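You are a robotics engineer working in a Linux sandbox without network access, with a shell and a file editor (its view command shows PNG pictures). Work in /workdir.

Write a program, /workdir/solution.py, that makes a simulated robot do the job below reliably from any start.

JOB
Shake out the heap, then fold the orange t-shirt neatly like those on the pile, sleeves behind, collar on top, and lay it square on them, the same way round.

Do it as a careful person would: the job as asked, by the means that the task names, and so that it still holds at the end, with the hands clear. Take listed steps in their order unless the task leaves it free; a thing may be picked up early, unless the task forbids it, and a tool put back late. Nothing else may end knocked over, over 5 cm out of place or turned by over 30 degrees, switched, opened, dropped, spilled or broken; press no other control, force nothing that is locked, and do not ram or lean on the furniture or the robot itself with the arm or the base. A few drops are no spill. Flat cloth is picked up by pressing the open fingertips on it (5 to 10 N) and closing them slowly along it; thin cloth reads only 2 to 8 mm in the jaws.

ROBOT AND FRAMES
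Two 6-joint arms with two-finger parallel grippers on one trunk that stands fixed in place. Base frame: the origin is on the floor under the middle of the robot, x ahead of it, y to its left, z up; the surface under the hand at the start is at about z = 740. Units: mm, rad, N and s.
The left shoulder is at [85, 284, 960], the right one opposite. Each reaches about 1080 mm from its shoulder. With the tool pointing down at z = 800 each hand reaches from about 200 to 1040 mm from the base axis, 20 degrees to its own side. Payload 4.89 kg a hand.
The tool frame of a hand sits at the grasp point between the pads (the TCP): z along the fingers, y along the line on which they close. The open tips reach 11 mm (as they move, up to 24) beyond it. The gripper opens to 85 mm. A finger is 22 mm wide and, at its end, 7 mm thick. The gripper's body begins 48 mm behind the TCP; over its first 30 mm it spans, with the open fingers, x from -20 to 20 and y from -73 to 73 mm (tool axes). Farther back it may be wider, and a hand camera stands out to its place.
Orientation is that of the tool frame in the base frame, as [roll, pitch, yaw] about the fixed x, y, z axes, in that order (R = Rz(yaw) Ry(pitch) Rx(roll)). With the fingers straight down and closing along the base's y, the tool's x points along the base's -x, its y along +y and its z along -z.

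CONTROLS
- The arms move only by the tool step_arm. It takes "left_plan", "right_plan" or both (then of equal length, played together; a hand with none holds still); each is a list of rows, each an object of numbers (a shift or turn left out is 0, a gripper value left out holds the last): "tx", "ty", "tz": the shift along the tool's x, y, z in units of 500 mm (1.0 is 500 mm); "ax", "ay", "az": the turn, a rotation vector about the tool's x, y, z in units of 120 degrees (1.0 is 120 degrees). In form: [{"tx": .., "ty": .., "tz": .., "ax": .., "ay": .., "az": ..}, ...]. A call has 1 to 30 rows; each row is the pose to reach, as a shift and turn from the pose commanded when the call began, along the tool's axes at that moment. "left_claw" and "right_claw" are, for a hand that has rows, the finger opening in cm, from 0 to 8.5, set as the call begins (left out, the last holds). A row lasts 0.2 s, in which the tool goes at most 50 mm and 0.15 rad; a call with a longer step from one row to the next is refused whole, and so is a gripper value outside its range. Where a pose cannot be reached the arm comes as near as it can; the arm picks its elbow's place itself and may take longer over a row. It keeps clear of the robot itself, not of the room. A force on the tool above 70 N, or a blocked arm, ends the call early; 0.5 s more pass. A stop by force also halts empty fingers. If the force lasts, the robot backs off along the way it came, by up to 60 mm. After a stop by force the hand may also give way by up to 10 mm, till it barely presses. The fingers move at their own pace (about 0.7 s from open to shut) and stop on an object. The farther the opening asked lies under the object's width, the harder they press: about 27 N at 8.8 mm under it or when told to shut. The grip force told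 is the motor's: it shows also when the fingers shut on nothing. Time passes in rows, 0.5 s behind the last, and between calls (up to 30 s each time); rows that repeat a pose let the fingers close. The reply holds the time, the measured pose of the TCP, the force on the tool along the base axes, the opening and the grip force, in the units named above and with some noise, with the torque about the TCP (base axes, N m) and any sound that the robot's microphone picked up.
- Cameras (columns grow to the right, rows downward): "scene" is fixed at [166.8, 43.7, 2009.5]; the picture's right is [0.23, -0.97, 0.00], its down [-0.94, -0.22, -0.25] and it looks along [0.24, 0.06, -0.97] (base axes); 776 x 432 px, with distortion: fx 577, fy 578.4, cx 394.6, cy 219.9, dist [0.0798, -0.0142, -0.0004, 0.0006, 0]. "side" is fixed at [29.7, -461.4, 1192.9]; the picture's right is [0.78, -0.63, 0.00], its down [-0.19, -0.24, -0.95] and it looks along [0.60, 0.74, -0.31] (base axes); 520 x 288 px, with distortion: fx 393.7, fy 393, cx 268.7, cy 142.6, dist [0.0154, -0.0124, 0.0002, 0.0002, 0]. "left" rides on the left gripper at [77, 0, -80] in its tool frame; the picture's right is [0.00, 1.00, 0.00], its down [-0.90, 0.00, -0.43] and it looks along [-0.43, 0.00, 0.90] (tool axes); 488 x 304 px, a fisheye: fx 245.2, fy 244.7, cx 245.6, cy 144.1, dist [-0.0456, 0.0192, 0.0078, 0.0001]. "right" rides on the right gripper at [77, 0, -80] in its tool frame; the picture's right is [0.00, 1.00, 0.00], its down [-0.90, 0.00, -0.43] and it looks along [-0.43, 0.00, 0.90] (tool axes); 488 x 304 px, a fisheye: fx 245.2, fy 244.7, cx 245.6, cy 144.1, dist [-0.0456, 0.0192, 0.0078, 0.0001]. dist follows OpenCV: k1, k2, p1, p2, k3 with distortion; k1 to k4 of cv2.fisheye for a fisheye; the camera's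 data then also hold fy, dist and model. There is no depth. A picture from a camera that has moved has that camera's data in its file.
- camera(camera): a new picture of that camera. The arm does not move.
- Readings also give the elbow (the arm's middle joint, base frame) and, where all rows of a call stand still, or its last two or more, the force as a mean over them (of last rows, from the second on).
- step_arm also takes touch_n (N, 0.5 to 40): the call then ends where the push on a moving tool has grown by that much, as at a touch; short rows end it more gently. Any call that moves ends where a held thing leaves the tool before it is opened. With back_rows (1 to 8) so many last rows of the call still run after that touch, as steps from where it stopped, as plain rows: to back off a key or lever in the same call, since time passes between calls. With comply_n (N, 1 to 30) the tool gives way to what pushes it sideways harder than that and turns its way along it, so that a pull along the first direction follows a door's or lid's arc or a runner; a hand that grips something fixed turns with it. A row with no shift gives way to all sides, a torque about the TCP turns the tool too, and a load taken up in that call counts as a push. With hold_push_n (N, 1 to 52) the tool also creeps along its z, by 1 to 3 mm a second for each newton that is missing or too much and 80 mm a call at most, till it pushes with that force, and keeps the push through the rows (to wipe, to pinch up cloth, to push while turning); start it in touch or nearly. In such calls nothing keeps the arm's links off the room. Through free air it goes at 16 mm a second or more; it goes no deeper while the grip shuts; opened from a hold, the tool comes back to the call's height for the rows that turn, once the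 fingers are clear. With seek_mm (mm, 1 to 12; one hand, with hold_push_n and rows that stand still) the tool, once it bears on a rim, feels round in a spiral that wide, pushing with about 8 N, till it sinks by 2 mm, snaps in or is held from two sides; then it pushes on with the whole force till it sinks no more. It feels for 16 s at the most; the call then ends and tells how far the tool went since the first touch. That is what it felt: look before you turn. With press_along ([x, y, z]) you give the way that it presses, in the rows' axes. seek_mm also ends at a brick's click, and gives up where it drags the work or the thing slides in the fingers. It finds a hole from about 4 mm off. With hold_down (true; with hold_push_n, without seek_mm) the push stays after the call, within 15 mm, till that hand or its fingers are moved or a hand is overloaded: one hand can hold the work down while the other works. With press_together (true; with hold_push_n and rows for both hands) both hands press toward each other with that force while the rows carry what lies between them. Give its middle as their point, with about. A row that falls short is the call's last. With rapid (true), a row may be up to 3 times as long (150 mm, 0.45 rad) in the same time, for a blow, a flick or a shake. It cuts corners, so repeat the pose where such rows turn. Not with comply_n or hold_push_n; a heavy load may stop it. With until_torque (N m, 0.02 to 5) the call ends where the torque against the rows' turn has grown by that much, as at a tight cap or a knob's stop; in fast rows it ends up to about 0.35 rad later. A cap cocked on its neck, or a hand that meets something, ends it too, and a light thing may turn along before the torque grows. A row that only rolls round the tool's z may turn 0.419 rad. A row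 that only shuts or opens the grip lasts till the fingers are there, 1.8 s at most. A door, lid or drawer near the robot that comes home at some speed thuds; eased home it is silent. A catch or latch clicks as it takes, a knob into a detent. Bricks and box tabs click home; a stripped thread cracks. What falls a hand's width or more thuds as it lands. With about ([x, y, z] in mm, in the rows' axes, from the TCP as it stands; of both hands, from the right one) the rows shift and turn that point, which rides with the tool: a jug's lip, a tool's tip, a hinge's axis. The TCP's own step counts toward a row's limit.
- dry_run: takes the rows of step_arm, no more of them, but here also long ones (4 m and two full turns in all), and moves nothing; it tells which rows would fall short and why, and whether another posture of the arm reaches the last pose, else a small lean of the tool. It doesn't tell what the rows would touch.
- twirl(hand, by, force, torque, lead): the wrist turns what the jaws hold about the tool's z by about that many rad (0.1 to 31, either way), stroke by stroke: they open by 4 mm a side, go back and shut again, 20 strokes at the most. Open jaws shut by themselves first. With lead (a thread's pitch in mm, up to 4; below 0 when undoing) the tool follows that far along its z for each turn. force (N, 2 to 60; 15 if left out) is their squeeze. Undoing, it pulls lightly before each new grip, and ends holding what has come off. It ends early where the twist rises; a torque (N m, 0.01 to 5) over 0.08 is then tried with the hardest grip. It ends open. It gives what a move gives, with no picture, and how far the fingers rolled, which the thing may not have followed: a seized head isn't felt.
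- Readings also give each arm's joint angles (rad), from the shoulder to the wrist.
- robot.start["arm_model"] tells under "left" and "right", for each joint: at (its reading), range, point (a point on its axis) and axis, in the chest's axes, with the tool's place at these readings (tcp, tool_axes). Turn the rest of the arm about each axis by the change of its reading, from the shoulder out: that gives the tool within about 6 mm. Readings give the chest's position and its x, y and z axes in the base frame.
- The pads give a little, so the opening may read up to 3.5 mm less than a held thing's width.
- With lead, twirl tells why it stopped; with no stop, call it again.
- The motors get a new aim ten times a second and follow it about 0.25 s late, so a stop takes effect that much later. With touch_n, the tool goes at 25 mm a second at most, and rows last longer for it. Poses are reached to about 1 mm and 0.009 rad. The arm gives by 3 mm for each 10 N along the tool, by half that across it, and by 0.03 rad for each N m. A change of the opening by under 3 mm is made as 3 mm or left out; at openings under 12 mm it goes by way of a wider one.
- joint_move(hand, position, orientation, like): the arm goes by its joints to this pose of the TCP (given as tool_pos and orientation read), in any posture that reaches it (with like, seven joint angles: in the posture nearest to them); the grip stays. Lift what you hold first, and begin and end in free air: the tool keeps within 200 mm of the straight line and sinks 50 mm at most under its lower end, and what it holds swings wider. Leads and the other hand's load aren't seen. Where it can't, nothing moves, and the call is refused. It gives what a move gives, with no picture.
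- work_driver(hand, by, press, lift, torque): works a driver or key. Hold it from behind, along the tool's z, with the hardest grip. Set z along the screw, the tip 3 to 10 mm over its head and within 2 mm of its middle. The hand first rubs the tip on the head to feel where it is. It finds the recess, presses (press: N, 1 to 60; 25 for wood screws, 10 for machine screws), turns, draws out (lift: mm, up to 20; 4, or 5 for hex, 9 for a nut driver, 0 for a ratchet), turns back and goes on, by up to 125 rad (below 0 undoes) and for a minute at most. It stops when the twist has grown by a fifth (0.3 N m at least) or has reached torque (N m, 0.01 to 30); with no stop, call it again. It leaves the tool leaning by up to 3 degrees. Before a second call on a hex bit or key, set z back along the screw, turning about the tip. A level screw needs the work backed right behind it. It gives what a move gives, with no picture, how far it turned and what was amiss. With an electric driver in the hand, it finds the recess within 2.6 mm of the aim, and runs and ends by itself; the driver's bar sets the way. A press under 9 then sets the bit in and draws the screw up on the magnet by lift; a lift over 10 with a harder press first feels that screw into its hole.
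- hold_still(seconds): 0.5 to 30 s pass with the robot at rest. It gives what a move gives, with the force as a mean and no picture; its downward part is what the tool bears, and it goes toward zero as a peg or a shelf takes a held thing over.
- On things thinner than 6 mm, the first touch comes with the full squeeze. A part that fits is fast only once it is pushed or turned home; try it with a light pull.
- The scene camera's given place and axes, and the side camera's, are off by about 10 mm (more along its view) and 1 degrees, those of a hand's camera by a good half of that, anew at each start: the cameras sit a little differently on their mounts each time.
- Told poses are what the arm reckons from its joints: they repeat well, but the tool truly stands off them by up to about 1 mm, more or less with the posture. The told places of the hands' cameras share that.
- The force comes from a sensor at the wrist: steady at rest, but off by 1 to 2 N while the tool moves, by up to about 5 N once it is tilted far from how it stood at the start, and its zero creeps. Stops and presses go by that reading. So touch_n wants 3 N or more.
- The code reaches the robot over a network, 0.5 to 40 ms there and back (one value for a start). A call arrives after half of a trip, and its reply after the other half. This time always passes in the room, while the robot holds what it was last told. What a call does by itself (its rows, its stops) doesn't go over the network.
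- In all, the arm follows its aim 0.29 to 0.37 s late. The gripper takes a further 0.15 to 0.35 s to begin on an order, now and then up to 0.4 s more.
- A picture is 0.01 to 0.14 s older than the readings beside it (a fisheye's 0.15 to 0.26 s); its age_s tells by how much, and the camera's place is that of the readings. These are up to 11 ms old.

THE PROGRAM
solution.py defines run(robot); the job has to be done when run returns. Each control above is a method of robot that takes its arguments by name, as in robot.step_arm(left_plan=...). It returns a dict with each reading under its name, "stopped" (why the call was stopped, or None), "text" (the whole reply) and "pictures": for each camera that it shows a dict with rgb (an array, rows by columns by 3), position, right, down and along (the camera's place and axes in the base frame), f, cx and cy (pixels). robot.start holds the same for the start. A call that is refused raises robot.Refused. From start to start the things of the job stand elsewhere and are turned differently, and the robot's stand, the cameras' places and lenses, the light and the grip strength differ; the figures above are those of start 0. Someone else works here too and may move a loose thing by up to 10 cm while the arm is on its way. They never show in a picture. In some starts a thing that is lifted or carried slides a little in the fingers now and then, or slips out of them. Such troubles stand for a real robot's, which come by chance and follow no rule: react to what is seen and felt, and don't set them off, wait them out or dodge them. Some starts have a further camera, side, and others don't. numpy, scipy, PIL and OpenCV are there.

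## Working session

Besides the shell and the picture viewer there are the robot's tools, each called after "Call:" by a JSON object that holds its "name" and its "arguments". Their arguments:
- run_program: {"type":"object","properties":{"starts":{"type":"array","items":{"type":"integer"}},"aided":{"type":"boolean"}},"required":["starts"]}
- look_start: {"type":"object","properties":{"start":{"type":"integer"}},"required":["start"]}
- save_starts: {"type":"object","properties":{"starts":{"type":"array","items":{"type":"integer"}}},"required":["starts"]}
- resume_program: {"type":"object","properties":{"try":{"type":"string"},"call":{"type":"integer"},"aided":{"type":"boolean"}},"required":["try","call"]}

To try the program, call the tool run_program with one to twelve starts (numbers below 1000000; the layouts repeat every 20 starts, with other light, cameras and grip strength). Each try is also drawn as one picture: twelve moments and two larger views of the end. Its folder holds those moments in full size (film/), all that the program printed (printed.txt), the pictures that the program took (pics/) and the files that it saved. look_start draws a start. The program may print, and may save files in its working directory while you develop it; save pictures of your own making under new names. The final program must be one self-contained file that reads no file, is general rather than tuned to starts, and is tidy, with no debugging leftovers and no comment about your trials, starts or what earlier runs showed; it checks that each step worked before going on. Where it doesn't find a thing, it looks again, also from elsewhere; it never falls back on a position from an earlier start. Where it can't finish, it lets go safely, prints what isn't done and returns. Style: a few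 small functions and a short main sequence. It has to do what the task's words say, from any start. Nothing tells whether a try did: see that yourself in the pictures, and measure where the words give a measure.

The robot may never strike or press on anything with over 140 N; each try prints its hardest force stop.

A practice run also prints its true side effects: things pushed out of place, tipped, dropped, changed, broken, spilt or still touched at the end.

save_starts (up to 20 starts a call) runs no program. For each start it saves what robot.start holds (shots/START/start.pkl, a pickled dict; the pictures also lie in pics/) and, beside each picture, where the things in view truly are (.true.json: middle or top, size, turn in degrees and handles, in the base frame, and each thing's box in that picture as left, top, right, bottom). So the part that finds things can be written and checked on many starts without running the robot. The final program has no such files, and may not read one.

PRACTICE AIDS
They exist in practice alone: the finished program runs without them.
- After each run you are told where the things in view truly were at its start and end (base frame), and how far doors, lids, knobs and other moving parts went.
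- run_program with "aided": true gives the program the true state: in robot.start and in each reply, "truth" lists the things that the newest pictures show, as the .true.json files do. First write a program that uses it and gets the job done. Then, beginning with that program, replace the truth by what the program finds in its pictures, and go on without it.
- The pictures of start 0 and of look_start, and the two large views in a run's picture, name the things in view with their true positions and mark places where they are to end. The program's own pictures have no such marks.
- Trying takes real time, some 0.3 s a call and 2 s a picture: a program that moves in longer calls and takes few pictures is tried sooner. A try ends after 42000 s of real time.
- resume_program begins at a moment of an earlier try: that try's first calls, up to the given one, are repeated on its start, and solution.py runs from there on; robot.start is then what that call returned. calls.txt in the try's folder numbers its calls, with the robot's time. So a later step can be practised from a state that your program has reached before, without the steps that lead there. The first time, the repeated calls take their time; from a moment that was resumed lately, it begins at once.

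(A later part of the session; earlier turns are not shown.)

```bash
cd /workdir; sed -n 1,400p solution.py
```

```text
"""Shakes out a t-shirt, folds it in half, and makes both side folds while laying it on the pile."""
from contextlib import suppress
from itertools import takewhile

import cv2
import numpy as np
from scipy import ndimage
from scipy.optimize import least_squares
from scipy.spatial import cKDTree
from scipy.spatial.transform import Rotation as Rot

HANDS = ("left", "right")
SIDE = {"left": 1, "right": -1}
DOWN = np.diag([-1.0, 1.0, -1.0])
TABLE = 740.0
FINGERTIP = 22.0


class Setback(Exception):
    """A step did not work."""


class NotInView(Setback):
    """The cloth that was looked for is not in the picture."""


# ---------------------------------------------------------------- geometry

def turned(angle):
    c, s = np.cos(np.radians(angle)), np.sin(np.radians(angle))
    return np.array([[c, -s], [s, c]])


def heading(way):
    return np.degrees(np.arctan2(way[..., 1], way[..., 0]))


def unit(way):
    return way / (np.linalg.norm(way, axis=-1, keepdims=True) + 1e-9)


def left_of(way):
    return np.array([-way[1], way[0]])


def nearest_turn(angle, to, period):
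    return to + (angle - to + period / 2) % period - period / 2


def pose(x, y, z, yaw=0.0, lean=0.0, roll=0.0):
    """Fingers down; yaw turns the hand, then lean tips the fingers forward and roll to the left (degrees)."""
    return np.array([x, y, z, yaw, lean, roll], float)


def axes_of(p):
    return Rot.from_euler("zyx", [p[3], -p[4], p[5]], degrees=True).as_matrix() @ DOWN


# ---------------------------------------------------------------- the robot

def plan_row(start, goal):
    back = axes_of(start).T
    shift, turn = back @ (goal - start)[:3] / 500, Rot.from_matrix(back @ axes_of(goal)).as_rotvec(degrees=True) / 120
    return dict(zip(("tx", "ty", "tz", "ax", "ay", "az"), map(float, (*shift, *turn))))


class Bot:
    def __init__(self, robot):
        self.robot, self.last = robot, robot.start
        self.mount = np.zeros(6)

    def at(self, hand):
        turn = Rot.from_euler("xyz", self.last[hand + "_orientation"]) * Rot.from_matrix(DOWN)
        yaw, lean, roll = turn.as_euler("zyx", degrees=True)
        return pose(*self.last[hand + "_tool_pos"], nearest_turn(yaw, -45 * SIDE[hand], 360), -lean, roll)

    def holds(self, hand, least=1.0):
        return least <= self.last[hand + "_grip_width"] < 20

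    def play(self, paths, claw=None, **options):
        """paths: for each hand that moves, one pose a row."""
        for first in range(0, len(next(iter(paths.values()))), 30):
            args = dict(options)
            for hand, path in paths.items():
                args[hand + "_plan"] = [plan_row(self.at(hand), p) for p in path[first:first + 30]]
                if claw is not None:
                    args[hand + "_claw"] = claw / 10
            try:
                self.last = self.robot.step_arm(**args)
            except self.robot.Refused as refusal:
                raise Setback(f"a move was refused ({refusal})")
            if self.last["stopped"]:
                break

    def move(self, step=110.0, claw=None, wait=0, touch_n=None, **goals):
        """goals: for each hand a pose or a list of poses. The hands pass theirs together, step mm a row at most."""
        corners = np.stack([np.vstack([self.at(hand), goal]) for hand, goal in goals.items()], axis=1)
        rows = []
        for a, b in zip(corners, corners[1:]):
            need = max(np.linalg.norm((b - a)[:, :3], axis=1).max() / step, np.abs(b - a)[:, 3:].sum(1).max() / 22)
            rows += list(np.linspace(a, b, int(need) + 2)[1:])
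        rows += rows[-1:] * wait
        manner = {"touch_n": touch_n} if touch_n else {"rapid": True}
        self.play(dict(zip(goals, np.swapaxes(rows, 0, 1))), claw, **manner)
        if not touch_n and any(np.linalg.norm((self.at(hand) - goal)[:3]) > 20 for hand, goal in zip(goals, rows[-1])):
            raise Setback(self.last["stopped"] or "an arm stopped short")

    def hold(self, hands, rows=1, claw=None, **options):
        self.play({hand: [self.at(hand)] * rows for hand in hands}, claw, **options)

    def look(self, place):
        """A picture that the right hand's camera takes from that pose."""
        self.move(wait=1, claw=85, left=PARK["left"], right=place)
        reply = self.robot.camera(camera="right")
        return remount(reply["pictures"]["right"], self.mount)


# ---------------------------------------------------------------- seeing

CELL = 2.0
GRID = np.stack(np.meshgrid(940 - CELL * np.arange(360), 590 - CELL * np.arange(590), indexing="ij"), -1)


def cell(places):
    return (GRID[0, 0] - np.asarray(places, float)) / CELL


def sample(image, places):
    return ndimage.map_coordinates(image, np.moveaxis(cell(places), -1, 0), order=1, cval=-1)


def area(mask):
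    return mask.sum() * CELL ** 2


def camera_axes(pic):
    return np.array([pic["right"], pic["down"], pic["along"]], float).T


def remount(pic, error):
    """The picture with its camera shifted (mm) and turned (rad) on its mount."""
    axes = camera_axes(pic)
    right, down, along = (axes @ Rot.from_rotvec(error[3:]).as_matrix()).T
    return {**pic, "position": pic["position"] + axes @ error[:3], "right": right, "down": down, "along": along}


def project(pic, points):
    """Pixels of base-frame points in a fisheye picture."""
    x, y, z = np.moveaxis((points - np.asarray(pic["position"])) @ camera_axes(pic), -1, 0)
    r = np.hypot(x, y) + 1e-9
    t = np.minimum(np.arctan2(r, z), 1.4)
    g = t * (1 + sum(k * t ** (2 * i + 2) for i, k in enumerate(pic["dist"]))) / r
    return np.stack([x * g * pic["f"] + pic["cx"], y * g * pic["fy"] + pic["cy"]], -1)


def from_above(pic, z):
    """The picture redrawn on the grid, for things at height z."""
    uv = project(pic, np.dstack([GRID, np.full(GRID.shape[:2], z)])).astype(np.float32)
    return cv2.remap(np.ascontiguousarray(pic["rgb"]), uv, None, cv2.INTER_CUBIC).astype(np.float32)


def orange(rgb):
    r, g, b = np.moveaxis(cv2.GaussianBlur(rgb, (0, 0), 0.7), -1, 0)
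    return (r - b > 0.36 * r + 4) & (r > 1.12 * g)


def largest(mask):
    labels, n = ndimage.label(mask)
    return labels == 1 + np.argmax(np.bincount(labels.ravel())[1:]) if n else mask


def rim(mask):
    """Points round the mask's edge and the outward normals there."""
    ring = max(cv2.findContours(mask.astype(np.uint8), cv2.RETR_EXTERNAL, cv2.CHAIN_APPROX_NONE)[0], key=len)[:, 0]
    points = ndimage.gaussian_filter1d(GRID[ring[:, 1], ring[:, 0]], 1.5, axis=0, mode="wrap")
    normals = unit(np.roll(points, -3, 0) - np.roll(points, 3, 0))[:, ::-1] * (1, -1)
    normals *= np.sign(np.sum(normals * (points - points.mean(0))))
    return points + normals * CELL / 2, normals


def square_to(normals, way):
    """Of the four directions that the edges with these normals mostly face, the one nearest to way."""
    angle = np.angle(np.exp(4j * np.radians(heading(normals))).sum(), deg=True) / 4
    return turned(nearest_turn(angle, heading(way), 90))[:, 0]


class Patch:
    """The largest piece of orange cloth within a region. The print on it is a white emblem with lettering below:
    emblem is the middle of the white part, up the way from the lettering to it. Either is None if it does not show."""

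    def __init__(self, rgb, region=True):
        cloth = orange(rgb) & region
        self.mask = ndimage.binary_fill_holes(ndimage.binary_closing(largest(cloth), iterations=3))
        if area(self.mask) < 18000:
            raise NotInView("no shirt is in view")
        self.points = GRID[self.mask]
        self.edge, self.outward = rim(self.mask)
        self.depth = np.where(self.mask, ndimage.distance_transform_edt(self.mask) - 0.5, -0.5) * CELL
        self.printed = (self.depth > 4) & ~cloth
        white = largest(self.printed & (rgb[..., 2] > 0.9 * np.median(rgb[self.mask, 0])))
        lettering = self.printed & ~ndimage.binary_dilation(white, iterations=4)
        self.emblem = self.up = None
        if area(white) > (700 if area(lettering) > 2200 else 2500):
            self.emblem = GRID[white].mean(0)
            if area(lettering) > 1700:
                self.up = unit(self.emblem - np.median(GRID[lettering], 0))

    def covers(self, places):
        return sample(self.depth, places) > 0

    def extent(self, start, way):
        """How far the cloth goes on from start."""
        return np.argmin(self.covers(start + np.arange(500)[:, None] * way))


def mount_error(sightings):
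    """How the hand's camera sits on its mount, from pictures of one fixed point; also gives that point."""
    pixels = [project(pic, p) for pic, p in sightings]
    spread = np.array([4, 4, 4, 0.008, 0.008, 0.008])

    def misfit(v):
        off = [(project(remount(pic, v[:6] * spread), v[6:]) - uv) / 0.4 for (pic, _), uv in zip(sightings, pixels)]
        return np.concatenate(off + [v[:6]])

    best = least_squares(misfit, np.append(np.zeros(6), sightings[0][1]), loss="soft_l1").x
    return best[:6] * spread, best[6:]


# The flat shirt in its own axes: u across from the middle, v down from the top of the collar.
HALF_OUTLINE = (("collar", 0, 13), ("collar", 30, 10), ("shoulder", 55, -2), ("shoulder", 68, 8),
                ("sleeve", 150, 39), ("sleeve", 273, 112), ("sleeve", 222, 208), ("armpit", 172, 200),
                ("side", 172, 255), ("hem", 172, 481), ("", 0, 481))
EMBLEM = np.array([0.0, 137.0])
SHOULDERS, HEM = (125, 30), (145, 481)


def sample_outline():
    points, normals, parts = [], [], []
    for (part, *a), (_, *b) in zip(HALF_OUTLINE, HALF_OUTLINE[1:]):
        edge = np.subtract(b, a)
        count = max(1, round(np.linalg.norm(edge) / 9))
        for share in (np.arange(count) + 0.5) / count:
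            for side in (1, -1):
                points.append((a + share * edge) * (side, 1))
                normals.append(-left_of(unit(edge)) * (side, 1))
                parts.append(part + "+-"[side < 0])
    return np.array(points), np.array(normals), np.array(parts)


class Outline:
    """The flat shirt's outline fitted to the edge of the cloth."""
    points, normals, parts = sample_outline()

    def __init__(self, patch):
        self.edge, self.outward, self.emblem = patch.edge, patch.outward, patch.emblem
        self.tree = cKDTree(np.hstack([self.edge, 25 * self.outward]))
        if self.emblem is None:
            anchors = np.flatnonzero(abs(self.points[:, 1] - 285) > 175)[::5]
            pairs = [(heading(n) - heading(self.normals[k]), self.points[k], p)
                     for p, n in zip(self.edge[::7], self.outward[::7]) for k in anchors]
        else:
            angles = np.arange(0, 360, 4) if patch.up is None else heading(patch.up) + 90 + np.arange(-30, 31, 3)
            pairs = [(angle, EMBLEM, self.emblem) for angle in angles]
        guesses = np.array([np.vstack([turned(angle).T, p - turned(angle) @ own]) for angle, own, p in pairs])
        weight = np.where(self.points[:, 1] < 210, 1.0, 0.5)
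        best = np.argsort(-self.agreement(guesses, 20)[0] @ weight)[:20]
        fits = np.array([self.refine(guess) for guess in guesses[best]])
        self.map = fits[np.argmax(self.agreement(fits, 10)[0] @ weight)]
        self.agrees = self.agreement(self.map, 13)[0]

    def agreement(self, maps, within):
        at, facing = self.points @ maps[..., :2, :] + maps[..., 2:, :], self.normals @ maps[..., :2, :]
        gap, nearest = self.tree.query(np.concatenate([at, 25 * facing], -1), distance_upper_bound=3 * within)
        return np.exp(-np.minimum(gap / within, 3) ** 2), np.minimum(nearest, len(self.edge) - 1)

    def refine(self, guess):
        """Closest-point fit of a turn, a shift and a little strain."""
        rows = np.column_stack([self.points, np.ones(len(self.points))])
        for within in (25, 25, 20, 20, 15, 15, 12, 12):
            weight, nearest = self.agreement(guess, within)
            u, _, vt = np.linalg.svd(guess[:2])
            n = self.outward[nearest]
            lhs = [(rows[:, :, None] * n[:, None, :]).reshape(-1, 6) * weight[:, None], np.diag([300] * 4 + [0.1] * 2)]
            rhs = [np.sum(n * self.edge[nearest], 1) * weight, 300 * (u @ vt).ravel(), 0.1 * guess[2]]
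            if self.emblem is not None:
                lhs.append(2 * np.kron([*EMBLEM, 1], np.eye(2)))
                rhs.append(2 * self.emblem)
            guess = np.linalg.lstsq(np.vstack(lhs), np.concatenate(rhs), rcond=None)[0].reshape(3, 2)
        return guess

    def shows(self, *parts):
        """How well these parts agree, from 0 to 1, on the shirt's worse side."""
        return min(self.agrees[np.isin(self.parts, [part + side for part in parts])].mean() for side in "+-")

    def place(self, u, v):
        return np.array([u, v, 1.0]) @ self.map


# ---------------------------------------------------------------- looking round

PARK = {"left": pose(480, 360, 1200), "right": pose(480, -300, 1150)}
OVER_PILE = (pose(520, -300, 1130, 0, -15), pose(580, -260, 1120), pose(440, -200, 1200, 0, -10))
ROUND_PILE = (pose(-40, 40, 175), pose(0, 0, 205, 70), pose(50, 75, 285, 140), pose(90, 155, 275, 70), pose(0, 0, 225),
              pose(0, 85, 215, -80), pose(100, 100, 385, -80, 0, 15), pose(-70, 220, 225, -30, 10),
              pose(0, 425, 325, 0, -12))
MIDDLE = 90.0
PINCH = TABLE + 27
WIDEST_TURN = 112


def in_reach(hand, x, y, margin=0):
    """Whether the hand gets down to the bench there, clear of its front edge and the side walls."""
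    return (x > 258 + margin) & (abs(y) < 405 - margin) & (np.hypot(x - 85, y - 284 * SIDE[hand]) < 805 - margin)


class Pile:
    """The folded shirts: the middle, size and height of the top one, and the way its collar points."""

    def __init__(self, top):
        self.top, self.laid_on = top, False

    def find(self, bot):
        for place in OVER_PILE:
            with suppress(Setback):
                pic = bot.look(place)
                patch = Patch(from_above(pic, self.top), GRID[..., 1] < -120)
                if patch.emblem is None or np.ptp(patch.edge, axis=0).max() > 300:
                    continue
                self.way = square_to(patch.outward, patch.points.mean(0) - GRID[patch.printed].mean(0))
                self.axes = turned(heading(self.way))
                low, high = np.percentile(patch.edge @ self.axes, (5, 95), axis=0)
                self.centre, self.size = self.axes @ (low + high) / 2, high - low
                return self
        raise Setback("the pile is not in view")

    def own(self, places):
        """Places as (towards the collar, to the left) from the pile's middle."""
        return (places - self.centre) @ self.axes

    def beyond(self, places):
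        return (abs(self.own(places)) - self.size / 2).max(-1)


def survey(bot):
    """Finds the pile, and from pictures of its print how high it is and how the hand's camera sits on its mount."""
    top = TABLE + 66
    x, y = Pile(top).find(bot).centre
    sightings = []
    for place in ROUND_PILE:
        with suppress(Setback):
            pic = bot.look(place + pose(np.clip(x, 450, 500), max(y, -335), top))
            emblem = Patch(from_above(pic, top), np.linalg.norm(GRID - (x, y), axis=-1) < 120).emblem
            if emblem is not None:
                sightings.append((pic, np.append(emblem, top)))
    if len(sightings) < 5:
        raise Setback("the pile's print was seen too seldom")
    bot.mount, emblem = mount_error(sightings)
    return Pile(emblem[2]).find(bot)


class View(Patch):
    """The cloth on the bench beside the pile, from above."""

    def __init__(self, pics, pile):
        near, far = (from_above(pic, TABLE + 5) for pic in pics)
        beside_pile = (pile.own(GRID)[..., 1] > 0) & (pile.beyond(GRID) > 22)
        super().__init__(np.where(GRID[..., :1] < 570, near, far), beside_pile)
        self.pile = pile
        self.outline = Outline(self)
        self.front_up = area(self.printed) > 1200
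        self.reachable = self.points[in_reach("left", *self.points.T, margin=15)]
        if not len(self.reachable):
            raise Setback("the shirt is out of reach")

    def tip(self, direction):
        """Where to pinch the cloth's farthest corner in that direction, and the way that corner points."""
        points = self.reachable
        reach = points @ direction
        end = points[reach > reach.max() - 3].mean(0)
        way = unit(end - points[np.linalg.norm(points - end, axis=1) < 45].mean(0))
        return end - 20 * way, way

    def ends(self):
        """The two corners that lie farthest apart, the left one first."""
        ways = turned(np.arange(30, 150, 3))[:, 0].T
        way = ways[np.argmax(np.ptp(self.edge @ ways.T, axis=0))]
        return self.tip(way), self.tip(-way)

    def grip(self, target, way):
        """The place by the target, on an edge that faces that way, where both fingertips come down on cloth."""
        along, across = np.mgrid[-70:2, -100:101].reshape(2, -1, 1)
        spots = target + along * way + across * left_of(way)
        depth = np.minimum(*(sample(self.depth, spots + s * left_of(way)) for s in (17, -17)))
        return spots[np.argmin((4 * along ** 2 + across ** 2)[:, 0] + 1e4 * np.maximum(7 - depth, 0))]

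    def hold_turn(self):
        """The turn of the line between the hands at which the left hand is on the shirt's own right side."""
        return nearest_turn(heading(self.outline.map[0]) - (90 if self.front_up else 270), 0, 360)

    def edge_grips(self, u, v):
```

```bash
cd /workdir; sed -n 400,800p solution.py
```

```text
    def edge_grips(self, u, v):
        """Poses that pinch the edge at v, u or a little more to both sides of the middle. None if the hands lack reach
        or room there; they need more room when one stands behind the other."""
        turn = self.hold_turn()
        turn = turn if abs(turn) < WIDEST_TURN else nearest_turn(turn, 0, 180)
        way = unit(self.outline.map[1]) * np.sign(v - EMBLEM[1])
        for wide in (u, u + 20, u + 40):
            spots = [self.grip(self.outline.place(s, v), way) for s in (wide, -wide)]
            left, right = sorted(spots, key=lambda spot: -spot @ turned(turn)[:, 1])
            roomy = np.linalg.norm(left - right) > 180 + 0.1 * abs(left - right)[0]
            if roomy and self.covers(spots).all() and in_reach("left", *left) and in_reach("right", *right):
                return {"left": pose(*left, PINCH, turn), "right": pose(*right, PINCH, turn)}

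    def halved(self):
        """If the shirt lies well folded in half: the middle of the crease, the way to the collar, and the length."""
        if self.emblem is None:
            return None
        up = square_to(self.outward[self.edge[:, 0] < self.emblem[0] - 70], np.array([1, 0]))
        sides = left_of(up), -left_of(up)
        below = np.array([self.extent(self.emblem + 100 * side, -up) for side in sides])
        above = np.array([self.extent(self.emblem + 100 * side, up) for side in (*sides, 0)])
        flanks = [100 + self.extent(self.emblem + 100 * side - 70 * up, side) for side in sides]
        even = np.all(abs(below - 105) < 18) and np.all(abs(above - 134) < 19)
        if even and abs(heading(up)) < 15 and min(flanks) > 150:
            return self.emblem - below.mean() * up, up, below.mean() + max(above.mean(), EMBLEM[1])


def view_bench(bot, pile):
    """None if no cloth is found there, even on a second look."""
    for roll in (0, 25):
        with suppress(NotInView):
            places = pose(470, MIDDLE, 1130, 0, -12, roll), pose(640, MIDDLE, 1100, 0, 0, roll)
            return View([bot.look(place) for place in places], pile)


def lies_neatly(bot, pile, slack):
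    """Whether the shirt lies square with its print in the middle, and nothing juts out of it or over the pile.
    slack (mm) widens the limits on jutting, for when few steps are left to fold it again."""
    patch = Patch(from_above(bot.look(OVER_PILE[0]), pile.top + 20))
    if patch.emblem is None:
        return False
    along, across = pile.own(patch.emblem)
    askew = heading(square_to(patch.outward, pile.way) @ pile.axes)
    sides = [patch.edge[patch.outward @ way > 0.7] @ way for way in (*pile.axes.T, *-pile.axes.T)]
    jut = max(side.max() - np.median(side) for side in sides)
    overhang = abs(pile.own(patch.edge)).max(0) - pile.size / 2
    compact = jut - slack < 12 and np.all(overhang - slack < (20, 15.5))
    return compact and abs(along + 16) < 20 and abs(across) < 18 and abs(askew) < 6


# ---------------------------------------------------------------- handling cloth

def shifted(p, z=0.0, back=0.0):
    """The pose z mm higher and back mm back along the fingers."""
    return p + np.append((0, 0, z) - back * axes_of(p)[:, 2], (0, 0, 0))


def at_least(p, z):
    return shifted(p, max(0, z - p[2]))


def raised(bot, hands, z):
    return {hand: at_least(bot.at(hand), z) for hand in hands}


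def abreast(x, y, z, span, turn=0.0, lean=0.0, roll=0.0, twist=0.0):
    """Both hands span mm apart round (x, y), on a line turned from the robot's y; twist turns the cameras outwards."""
    half = turned(turn) @ (0, span / 2)
    return {hand: pose(x + s * half[0], y + s * half[1], z, turn - s * twist, lean, roll) for hand, s in SIDE.items()}


def through(*stages):
    return {hand: [stage[hand] for stage in stages] for hand in stages[0]}


def apart(bot):
    return np.linalg.norm((bot.at("left") - bot.at("right"))[:3])


def check_grip(bot, hands):
    if not all(map(bot.holds, hands)):
        raise Setback("the cloth slipped from the fingers")


def carry(bot, **options):
    bot.move(**options)
    check_grip(bot, [hand for hand in HANDS if hand in options])


def press_and_close(bot, hands, force):
    bot.hold(hands, 2, hold_push_n=force)
    bot.hold(hands, 1, claw=0, hold_push_n=force)


def pinch(bot, opening, force=6, least=1.8, **spots):
    """Presses the open fingertips on the cloth and closes them on least mm or more. The nearer hand goes in first."""
    if not all(in_reach(hand, *spot[:2]) for hand, spot in spots.items()):
        raise Setback("the cloth is out of reach there")
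    bot.move(right=PARK["right"])
    for hand, spot in sorted(spots.items(), key=lambda item: item[1][0]):
        aside = np.concatenate([[max(spot[0], 400), 0.7 * PARK[hand][1]], shifted(spot, 180)[2:]])
        bot.move(claw=opening, **{hand: [aside, shifted(spot, 85), shifted(spot, 45)]})
    bot.move(step=25, **spots)
    press_and_close(bot, spots, force)
    if not all(bot.holds(hand, least) for hand in spots):
        let_go(bot, list(spots), opening)
        raise Setback("the fingers caught too little cloth")


def let_go(bot, hands, opening=30):
    """Opens the fingers and draws them out. Where one arm reaches over the other, it leaves first."""
    bot.hold(hands, 1, claw=opening)
    with suppress(Setback):
        bot.move(**{hand: shifted(bot.at(hand), back=70) for hand in hands})
    if len(hands) == 2 and abs(bot.at("left") - bot.at("right"))[0] > 120:
        near, far = sorted(HANDS, key=lambda hand: bot.at(hand)[0])
        bot.move(**{far: [shifted(bot.at(far), 90), pose(620, PARK[far][1], 1100)]})
        bot.move(**{near: [pose(420, 0.7 * PARK[near][1], max(930, bot.at(near)[2])), PARK[near]]})


def shake(bot, hands):
    heights = (-90, -90, 20, 20) * 2 + (0,)
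    bot.play({hand: [shifted(bot.at(hand), z) for z in heights] for hand in hands}, rapid=True)
    check_grip(bot, hands)


def stretch(bot, most):
    """Draws the hands apart until the cloth between them is taut, by most mm at most. Gives their distance."""
    way = np.append(unit((bot.at("left") - bot.at("right"))[:3]), (0, 0, 0))
    carry(bot, step=20, touch_n=3, **{hand: bot.at(hand) + SIDE[hand] * way * most / 2 for hand in HANDS})
    return apart(bot)


def put_down(bot):
    """Frees the hands: whatever they hold, one of them lifts it clear and lays it on the middle of the bench."""
    holding = [hand for hand in HANDS if bot.holds(hand)][-1:]
    for hand in HANDS:
        if hand not in holding:
            with suppress(Setback):
                bot.hold([hand], 1, claw=40)
                bot.move(**{hand: [at_least(bot.at(hand), 950), PARK[hand]]})
    for hand in holding:
        x, y = np.clip(bot.at(hand)[:2], (400, -330), (560, 330))
        z = max(bot.at(hand)[2], 1050 if y * SIDE[hand] < 0 else 1300)
        with suppress(Setback):
            bot.move(step=70, **{hand: [pose(x, y, z, 0, 15), pose(480, MIDDLE, 1250, 0, 20, -25 * SIDE[hand])]})
        with suppress(Setback):
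            bot.move(step=70, **{hand: pose(520, MIDDLE, TABLE + 100)})
        with suppress(Setback):
            let_go(bot, [hand], 50)


# ---------------------------------------------------------------- shaking out

def across(hand, way, about):
    """Yaw at which the fingers close square to way."""
    return nearest_turn(heading(way), np.clip(about, *sorted((-85 * SIDE[hand], 20 * SIDE[hand]))), 180)


def shake_and_trail(bot):
    """The left hand shakes the cloth and trails it over the bench, so that its lowest corner ends at the far left."""
    carry(bot, **through(raised(bot, ["left"], 950), {"left": pose(640, 340, 1410, -90, 45)}))
    shake(bot, ["left"])
    trail = [pose(690, 360, 1350, -95, 40), pose(510, 95, 1125, -105, 20), pose(345, -135, PINCH + 8, -120)]
    carry(bot, step=70, left=trail)
    let_go(bot, ["left"])


def lift_heap(bot, view):
    """Closes the fingers on the top of the heap, lower each time until they hold."""
    x, y = view.reachable.mean(0)
    bot.move(right=PARK["right"])
    bot.move(claw=35, left=[pose(x, y, TABLE + 250, -90), pose(x, y, TABLE + 130, -90)])
    for height in (66, 48, 32):
        bot.move(step=25, claw=35, wait=2, left=pose(x, y, TABLE + height, -90))
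        bot.hold(["left"], 1, claw=0)
        if bot.holds("left", 1.8):
            return shake_and_trail(bot)
    raise Setback("the fingers missed the heap")


def hang_by(bot, spot, way):
    pinch(bot, 30, left=pose(*spot, PINCH, across("left", way, -90)))
    shake_and_trail(bot)


def hang_by_left_end(bot, view):
    hang_by(bot, *view.ends()[0])


def hang_by_far_corner(bot, view):
    """Takes the far corner of the cloth's blunter end, where the sleeves are likely to be."""
    y = view.points[:, 1]
    side = 1 if np.sum(y > y.max() - 50) > np.sum(y < y.min() + 50) else -1
    hang_by(bot, *view.tip(unit(np.array([1, side]))))


def spread_by_ends(bot, view):
    """Takes both ends, draws the cloth taut between them, shakes it and lays it towards the robot."""
    (left, left_way), (right, right_way) = view.ends()
    turn = heading(left - right) - 90
    pinch(bot, 35, left=pose(*left, PINCH, across("left", left_way, turn - 90)),
          right=pose(*right, PINCH, across("right", right_way, turn + 90)))
    span = min(apart(bot) - 10, 535)
    carry(bot, **through(raised(bot, HANDS, 900), abreast(600, MIDDLE, 1250, span, lean=25, twist=90)))
    span = stretch(bot, 560 - span) - 15
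    carry(bot, **abreast(600, MIDDLE, 1250, span, lean=25, twist=90))
    shake(bot, HANDS)
    carry(bot, step=70, **through(abreast(760, MIDDLE, 1150, span, lean=35, twist=90),
                                  abreast(370, MIDDLE, PINCH + 7, span, twist=90)))
    let_go(bot, HANDS)


def hang_by_edge(bot, grips):
    """Pinches an edge with both hands, draws it taut and shakes the shirt out. Gives the span of the hands."""
    pinch(bot, 28, **grips)
    span, between = apart(bot), (grips["left"] + grips["right"]) / 2
    midway, turn = (between[:2] + (520, MIDDLE)) / 2, between[3]
    carry(bot, **through(raised(bot, HANDS, 880), abreast(*midway, 1000, span, 0.67 * turn),
                         abreast(520, MIDDLE, 1150, span, 0.33 * turn, 10), abreast(520, MIDDLE, 1340, span, lean=20)))
    span = stretch(bot, 60) - 6
    carry(bot, **abreast(520, MIDDLE, 1340, span, lean=20))
    shake(bot, HANDS)
    return span


def lay_sideways(bot, span):
    """A quarter turn, after which the hands can take the shirt the other way round."""
    carry(bot, step=70, wait=4, **through(abreast(480, 0, 1320, span, -45, 15, -15),
                                          abreast(470, -130, 1290, span, -90, 15, -30)))
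    carry(bot, step=60, **through(abreast(470, -115, 1235, span, -90, 15, -30),
                                  abreast(480, 360, PINCH + 8, span, -90, 0, 15)))


def lay_by_shoulders(bot, view):
    span = hang_by_edge(bot, view.edge_grips(*SHOULDERS))
    if abs(view.hold_turn()) < WIDEST_TURN:
        carry(bot, step=60, **through(abreast(275, MIDDLE, 1260, span), abreast(275, MIDDLE, 1200, span),
                                      abreast(775, MIDDLE, PINCH + 5, span, lean=-10)))
    else:
        lay_sideways(bot, span)
    let_go(bot, HANDS)


def lay_by_hem(bot, view):
    span = hang_by_edge(bot, view.edge_grips(*HEM))
    if abs(view.hold_turn()) < WIDEST_TURN:
        carry(bot, step=60, **through(abreast(690, MIDDLE, 1300, span, lean=40),
                                      abreast(820, MIDDLE, 1225, span, lean=48),
                                      abreast(315, MIDDLE, PINCH + 5, span, lean=5)))
    else:
        lay_sideways(bot, span)
    let_go(bot, HANDS)


# ---------------------------------------------------------------- folding

# Where the folded shirt is thickest, in the pile's axes: both side folds, and where the right one meets the crease.
BULGES = np.array([(-85, 80), (0, 82), (70, 82), (70, -82), (0, -82), (-15, -30),
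                   (-75, -70), (-85, -50), (-80, -85), (-90, -68)])


def fold_in_half(bot, view):
    """Lifts the shirt by its middle line, so that both halves hang, and lays them down with the collar half on top."""
    turn = view.hold_turn()
    up = turned(turn)[:, 0]
    length = max(EMBLEM[1] + view.extent(view.emblem, -up), HEM[1])
    middle = view.emblem - up * (length / 2 - EMBLEM[1] - 3)
    pinch(bot, 34, 7, **abreast(*middle, PINCH, 270, turn, twist=90))

    def stage(x, lift, lean, pull=15):
        return abreast(x, MIDDLE, PINCH + lift, 270 + pull, 0, lean, twist=90)

    carry(bot, step=60, wait=3, **through(raised(bot, HANDS, 860), stage(725, 300, 15)))
    carry(bot, step=45, **through(stage(715, 245, 20), stage(425, 25, 22, 10), stage(400, 8, 22, 4)))
    let_go(bot, HANDS, 24)


def fold_onto_pile(bot, view):
    """Hangs the halved shirt by its left fold line and lays it to and fro on the pile, so both sleeves end behind."""
    crease, up, length = view.halved()
    pat(bot, [crease + 10 * up + u * left_of(up) for u in (-65, -115)], TABLE, heading(up))
    pile = view.pile.find(bot)
    middle = crease + up * length / 2
    along = {"left": length / 2 - 40, "right": 16 - length / 2}
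    spots = {hand: middle + along[hand] * up + 103 * left_of(up) for hand in HANDS}
    pinch(bot, 45, 8, 4.5, **{hand: pose(*spots[hand], PINCH + 4, heading(up), -12 * SIDE[hand]) for hand in HANDS})
    lean = (pile.centre[0] - 490) / 4
    target = pile.centre - (FINGERTIP * np.sin(np.radians(lean)), -2)

    def stage(centre, way, lean, across, z, rolls, pull=10, skew=0):
        return {hand: pose(*(centre + (along[hand] + s * pull / 2) * way + (across + s * skew) * left_of(way)), z,
                           heading(way), lean + 23 * (s < 0), roll) for (hand, s), roll in zip(SIDE.items(), rolls)}

    def over_pile(across, lift, *shape):
        return stage(target, pile.way, lean, across, pile.top + FINGERTIP + lift, *shape)

    carry(bot, step=60, **through(stage(middle, up, -12, -50, 950, (-10, -10)),
                                  stage(middle, up, -5, -130, 1200, (-20, -5))))
    carry(bot, step=35, wait=2, **through(over_pile(87, 381, (-30, -5)), over_pile(-21, 286, (-40, -15), 10, 13),
                                          over_pile(-107, 209, (-45, -20), 10, 9)))
    carry(bot, step=35, **through(over_pile(-42, 160, (-40, -20)), over_pile(26, 90, (-30, -20)),
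                                  over_pile(88, 26, (-25, -20), 5), over_pile(101, 18, (-25, -20), 2)))
    let_go(bot, HANDS, 32)
    pile.laid_on = True
    pat(bot, pile.centre + BULGES @ pile.axes.T, pile.top, heading(pile.way) + 90, -20)


def pat(bot, spots, level, yaw, roll=0.0):
    """Flattens folds that lie on that level with the right hand's open fingertips."""
    for spot in spots:
        above, near, below = (pose(*spot, level + z, yaw, 0, roll) for z in (90, 48, 18))
        with suppress(Setback):
            bot.move(step=60, claw=40, right=[at_least(bot.at("right"), level + 90), above, near])
            bot.move(step=20, touch_n=7, right=below)
            bot.hold(["right"])
    with suppress(Setback):
        bot.move(right=shifted(bot.at("right"), 150))


def clear_pile(bot, pile):
    """Takes a shirt that lies badly off the pile again, by a part that hangs over or else by its middle."""
    pile.laid_on = False
    patch = Patch(from_above(bot.look(OVER_PILE[0]), TABLE + 20))
    beside = GRID[(patch.depth > 15) & (pile.beyond(GRID) > 55) & (GRID[..., 0] > 275) & (GRID[..., 1] > -500)]
    for x, y in [*beside[len(beside) // 2:][:1], pile.centre]:
        spot = pose(x, y, PINCH, 90, 0, np.clip((y + 270) / 5, -40, 0))
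        bot.move(claw=40, right=shifted(spot, 130))
        bot.move(step=25, touch_n=4, right=spot)
        press_and_close(bot, ["right"], 6)
        if bot.holds("right"):
            return put_down(bot)
        let_go(bot, ["right"])
    raise Setback("no loose shirt was found on the pile")


# ---------------------------------------------------------------- the job

MOST_STEPS = 80


def next_step(view, done):
    """What to do with the cloth as it lies. A step done three times of late gives way to a more basic one."""
    shows, size, recent = view.outline.shows, area(view.mask), done[-7:]
    lays = recent.count(lay_by_hem) + recent.count(lay_by_shoulders)
    flat = min(map(shows, ("collar", "shoulder", "side", "hem"))) > 0.8 - 0.05 * lays
    facing_up = view.emblem is not None and abs(view.hold_turn()) < 35
    spread = size > 115000 and view.emblem is not None and done[-1:] in ([lay_by_hem], [lay_by_shoulders])
    hem_free = (spread or size > 85000 and shows("hem") > 0.45) and view.edge_grips(*HEM)
    top_free = (spread or size > 75000 and shows("collar", "shoulder") > 0.45) and view.edge_grips(*SHOULDERS)
    for step, fits in ((fold_onto_pile, view.halved()),
                       (fold_in_half, flat and facing_up),
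                       (lay_by_hem, hem_free and done[-1:] != [lay_by_hem]),
                       (lay_by_shoulders, top_free),
                       (lay_by_hem, hem_free)):
        if fits and recent.count(step) < 3:
            return step
    (left, _), (right, _) = view.ends()
    length = np.linalg.norm(left - right)
    hangs = len(list(takewhile(lambda step: step in (hang_by_left_end, hang_by_far_corner), reversed(done))))
    if length < 280 and lift_heap not in done[-2:]:
        return lift_heap
    if hangs and length > 480 - 25 * hangs:
        return spread_by_ends
    return hang_by_left_end if hangs or done[-1:] == [lift_heap] else hang_by_far_corner


def work(bot):
    """Looks, takes one step and looks again. Gives what is left undone, if anything."""
    pile, done = None, []
    for count in range(MOST_STEPS):
        try:
            pile = pile or survey(bot)
            view = view_bench(bot, pile)
            if view:
                done.append(next_step(view, done))
                done[-1](bot, view)
            elif pile.laid_on and lies_neatly(bot, pile, slack=count / 20):
                return None
            elif pile.laid_on and count > MOST_STEPS - 25:
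                return "the shirt is folded and on the pile, but does not lie neatly"
            elif done[-3:] == [clear_pile] * 3:
                return "the shirt cannot be found"
            else:
                done.append(clear_pile)
                clear_pile(bot, pile)
        except Setback as setback:
            print(f"Setback: {setback}.")
            put_down(bot)
    return "the shirt does not lie folded on the pile"


def run(robot):
    bot = Bot(robot)
    undone = work(bot)
    with suppress(Setback):
        bot.move(**PARK)
    print(f"Not done: {undone}." if undone else "Done: the shirt lies folded on the pile.")
```

View /workdir/view/l.png

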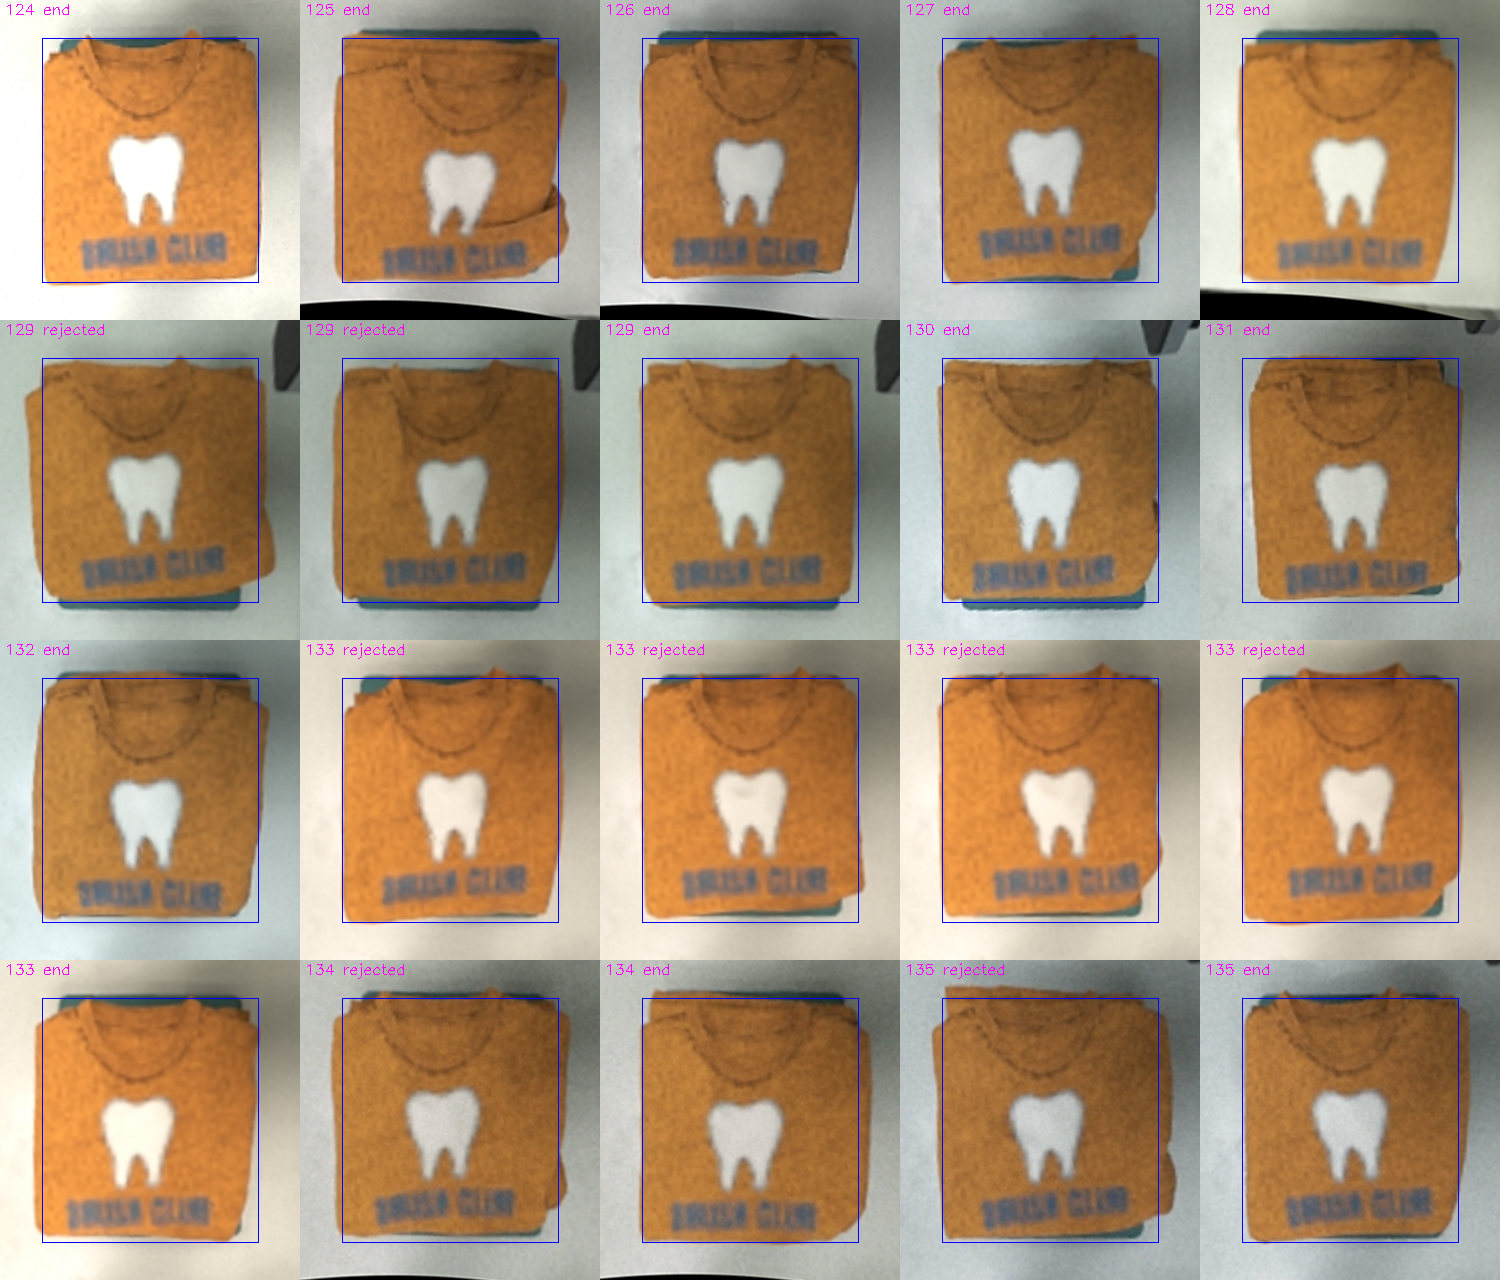

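```bash
cd /workdir; cat t_neat.py; echo ------; cat fin.py; echo ------; cat t_lim.py; ls runs/033_start125 runs/031_start101 runs/032_start112; ls runs/033_start125/pics | tail -3; ls runs/031_start101/pics | tail -3
```

```text
from show import *
import os
S={}; exec(open('solution.py').read(),S); globals().update({k:v for k,v in S.items() if not k.startswith('__')})
ims=[]
for run in sys.argv[1:]:
  for d in dirs(run):
    if not os.path.exists(d+'/ev.pkl'): continue
    for e in [e for e in events(d) if e['tag'] in('end','rejected')]:
        c,w,top_=e['pile']; A=turned(heading(w)); rgb=from_above(e['raw'][0],top_+20); p=Patch(rgb)
        own=(p.edge-c)@A; n=p.outward@A; out=[];body=[]
        for way in ((1,0),(-1,0),(0,1),(0,-1)):
            r=own@way; m=np.median(r[n@way>0.7]); out.append(r.max()-m); body.append(m)
        size=np.array([body[0]+body[1],body[2]+body[3]]); em=(p.emblem-c)@A
        fill=area(p.mask)/np.prod(np.ptp(own,axis=0)); s=d.split('start')[1]
        print(f"{s:>3} {e['tag'][:3]} out {np.round(out).astype(int).tolist()} body {np.round(np.array(body)-[122,122,107.5,107.5]).astype(int).tolist()} size {size.round().astype(int).tolist()} fill {fill:.2f} emblem {em.round().astype(int).tolist()} off-mid {em[1]-(body[2]-body[3])/2:.0f} askew {heading(square_to(p.outward,w)@A):.1f}",e.get('size',np.zeros(2)).round().tolist())
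------
"""fin.py RUN [tags]: packets on the pile, true to scale; true pile places in truth_RUN.txt (start x y yaw)"""
from show import *
import os
run=sys.argv[1]; tags=sys.argv[2].split(',') if len(sys.argv)>2 else ['end']; ims=[]
TR={l.split()[0]:list(map(float,l.split()[1:])) for l in open(f'truth_{run}.txt')} if os.path.exists(f'truth_{run}.txt') else {}
for d in dirs(run):
    s=d.split('start')[1]
    for e in [e for e in events(d) if e['tag'] in tags]:
        c0,w,_=e['pile']
        if s in TR: c0=np.array(TR[s][:2]); w=turned(TR[s][2]+90)[:,0]
        a,b=np.mgrid[160:-160:-1.,150:-150:-1.]; G=c0+a[...,None]*w+b[...,None]*left_of(w); p=e['raw'][0]
        im=cv2.remap(np.ascontiguousarray(p['rgb']),project(p,np.dstack([G,np.full(G.shape[:2],826.)])).astype(np.float32),None,cv2.INTER_CUBIC)
        m=largest(ndimage.binary_fill_holes(ndimage.binary_closing(orange(im.astype(np.float32)),iterations=4)))
        print(s,e['tag'],'far/near/left/right',[int(x) for x in (a[m].max()-122,-a[m].min()-122,b[m].max()-107.5,-b[m].min()-107.5)],'own pile off',(e['pile'][0]-c0).round())
        cv2.rectangle(im,(42,38),(258,282),(0,0,255),1); cv2.putText(im,s+' '+e['tag'],(4,14),0,.5,(255,0,255),1); ims.append(im)
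save('view/l.png',tile(ims,4 if len(ims)<=12 else 5))
------
from show import *
S={}; exec(open('solution.py').read(),S); globals().update({k:v for k,v in S.items() if not k.startswith('__')})
R=[]
for run in sys.argv[1:]:
  TR={l.split()[0]:list(map(float,l.split()[1:])) for l in open(f'truth_{run}.txt')}
  for d in dirs(run):
    s=d.split('start')[1]
    for e in [e for e in events(d) if e['tag'] in('end','rejected')]:
        c,w,top_=e['pile']; A=turned(heading(w)); p=Patch(from_above(e['raw'][0],top_+20)); W=np.array([(1,0),(-1,0),(0,1),(0,-1)])
        own=(p.edge-c)@A; n=p.outward@A
        jut=[(own@q).max()-np.median((own@q)[n@q>.7]) for q in W]; bey=(own@W.T).max(0)-np.repeat(e['size'],2)/2
        tr=(((p.edge-TR[s][:2])@turned(TR[s][2]+90))@W.T).max(0)-[122,122,107.5,107.5]
        R.append([*jut,*bey,*tr]); f=lambda r:' '.join('%3d'%round(q) for q in r)
        print(s,e['tag'][:3],'jut',f(jut),'| own',f(bey),'| true',f(tr),'| top %.0f'%top_)
R=np.array(R); print('own-true',(R[:,4:8]-R[:,8:]).mean(0).round(1),(R[:,4:8]-R[:,8:]).std(0).round(1))
for j,b in ((14.5,22),(12.5,20),(12,19),(11.5,18),(12,17)):
    ok=(R[:,:4].max(1)<j)&(R[:,4:8].max(1)<b); print(j,b,'accept %.2f'%ok.mean(),'worst true overhang',np.sort(R[ok,8:].max(1))[-4:].round())
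runs/031_start101:
calls.txt
ev.pkl
film
film.png
log.txt
pics
printed.txt
solution.py

runs/032_start112:
calls.txt
ev.pkl
film
film.png
log.txt
pics
printed.txt
solution.py

runs/033_start125:
calls.txt
ev.pkl
film
film.png
log.txt
pics
printed.txt
solution.py
276_right.png
278_right.json
278_right.png
505_right.png
507_right.json
507_right.png
```

```bash
cd /workdir; cat recon.py; cat seq.sh; sh seq.sh 033; cat strip.py; cat build.sh
```

```text
"""recon.py RUN [starts]: rebuilds ev.pkl / log.txt of an unaided try from its pictures"""
import sys, glob, json, pickle, re, os, numpy as np
from PIL import Image
def load(f):
    p=json.load(open(f)); p['rgb']=np.array(Image.open(f[:-4]+'png').convert('RGB')); p['call']=int(os.path.basename(f).split('_')[0]); return p
for d in sorted(glob.glob(f'/workdir/runs/{sys.argv[1]}_start*')):
    if len(sys.argv)>2 and d.split('start')[1] not in sys.argv[2].split(','): continue
    S={}; exec(open(d+'/solution.py').read(),S); globals().update({k:v for k,v in S.items() if not k.startswith('__')})
    pics=sorted((load(f) for f in glob.glob(d+'/pics/*_right.json')),key=lambda p:p['call'])[1:]
    T={int(l.split()[0]):float(l.split()[1]) for l in open(d+'/calls.txt') if l.split() and l.split()[0].isdigit()}
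    class B:
        mount=np.zeros(6); k=0
        def look(s,place):
            p=pics[s.k]; cam=place[:3]+axes_of(place)@[77,0,-80]
            if np.linalg.norm(cam-p['position'])>25: raise Setback('other picture')
            s.k+=1; return remount(p,s.mount)
    b=B(); ev=[]; log=[]; pile=survey(b); done=[]; own=dict(pile=(pile.centre,pile.way,pile.top,pile.size))
    while b.k<len(pics):
        k0=b.k
        try: view=view_bench(b,pile)
        except Setback as x:
            if b.k==k0: b.k+=1
            log.append(f'SKIP {pics[k0]["call"]} {x}'); continue
        vp=[remount(p,b.mount) for p in pics[b.k-2:b.k]]; t=T.get(pics[b.k-1]['call'],0)
        if view:
            done.append(next_step(view,done)); f=lambda *k:'%d'%(view.outline.shows(*k)*100)
            sc=f"c{f('collar')} s{f('shoulder')} l{f('sleeve')} d{f('side')} h{f('hem')}"; (l,_),(r,_)=view.ends()
            nxt=pics[b.k]['call']-pics[b.k-1]['call'] if b.k<len(pics) else 0
            ev.append(dict(tag=done[-1].__name__,pics=vp,fit=view.outline.map,score=sc,truth=None,things=None,t=t,mount=b.mount,call=pics[b.k-1]['call'],calls=nxt))
            log.append(f"VIEW {len(done)} t{t:.0f} {done[-1].__name__} {sc} A{area(view.mask)/1000:.0f} P{area(view.printed)/1000:.1f} L{np.linalg.norm(l-r):.0f} turn{view.hold_turn():.0f} call{pics[b.k-1]['call']} +{nxt}")
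            if done[-1].__name__.startswith('lay') and nxt<10: log.append('SETBACK no move')
            if done[-1] is fold_onto_pile:
                with suppress(Setback): pile.find(b); pile.laid_on=True
        else:
            raw=remount(pics[b.k],b.mount); ok=pile.laid_on and (lies_neatly(b,pile,len(done)/20) if lies_neatly.__code__.co_argcount>2 else lies_neatly(b,pile))
            ev.append(dict(tag='end' if b.k>=len(pics) else 'rejected',raw=[raw],pile=(pile.centre,pile.way,pile.top),size=pile.size,truth=None,things=None,t=t,mount=b.mount,call=raw['call']))
            if b.k<len(pics): log.append('CLEAR'); done.append(clear_pile); pile.laid_on=False; b.k+=1
    with open(d+'/ev.pkl','wb') as f:
        for e in ev: pickle.dump(e,f)
    open(d+'/log.txt','w').write('\n'.join(log)+'\n')
for d in runs/$1_start*; do echo -n "${d##*start}: "; grep -h "VIEW\|SETB\|CLEAR" $d/log.txt | awk '{print ($1=="VIEW")?$4:($1=="CLEAR"?"CLEAR":"!")}' | sed 's/lift_heap/heap/;s/hang_by_left_end/line/;s/hang_by_far_corner/far/;s/spread_by_ends/pair/;s/lay_by_shoulders/SH/;s/lay_by_hem/HEM/;s/fold_in_half/HALF/;s/fold_onto_pile/Z/' | tr '\n' ' '; echo; done
124: heap line line pair SH HEM HALF Z 
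125: heap line pair far pair SH HEM HALF Z Z 
126: heap line line heap line pair SH HEM HALF Z 
127: heap line line pair far pair far line line line heap line line pair SH HALF Z 
128: heap line line pair far pair far pair SH far line pair SH HEM HALF Z 
129: heap line line pair far line pair SH HEM SH HALF Z CLEAR heap line pair SH HEM SH HEM HALF Z Z CLEAR heap line line line pair SH HEM HALF Z 
130: heap line pair far pair far pair far pair far pair SH HEM HALF Z 
131: heap line line pair SH HEM SH HEM SH HEM HALF Z 
132: heap line line pair far pair far line pair far pair SH far pair HEM SH HEM SH HALF Z 
133: heap line pair HEM SH far line pair far pair SH HEM HALF Z CLEAR heap line pair SH HEM HALF Z CLEAR heap line line pair far pair far line line pair SH far line pair HEM SH HEM SH HEM HALF Z Z CLEAR heap line pair SH HEM HALF Z CLEAR heap line line pair far line pair far pair SH far pair SH HEM HALF Z 
134: heap line pair SH HEM HALF Z CLEAR heap line pair SH HEM SH HEM SH HEM HALF Z 
135: heap line line pair far pair SH HEM SH HEM far pair SH HALF Z CLEAR heap line line line line pair far line pair far pair far SH far pair SH HALF Z 
import re, ast
src = "".join(open(f).read() for f in ("lib.py", "vis.py", "act.py", "main.py"))
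src = re.sub(r"(?ms)^ *# DEBUG BEGIN\n.*?^ *# DEBUG END\n", "", src)
src = "".join(l for l in src.splitlines(True) if not l.rstrip().endswith("# DEBUG"))
src = re.sub(r"\n{4,}", "\n\n\n", src)
src = re.sub(r"\n+(# -{20,})", r"\n\n\n\1", src)
ast.parse(src)
assert "DEBUG" not in src
open("solution.py", "w").write(src)
cd /workdir && cat lib.py vis.py act.py e_head.py ${1:-main.py} > solution.py && python -c "import ast;ast.parse(open('solution.py').read())"
```

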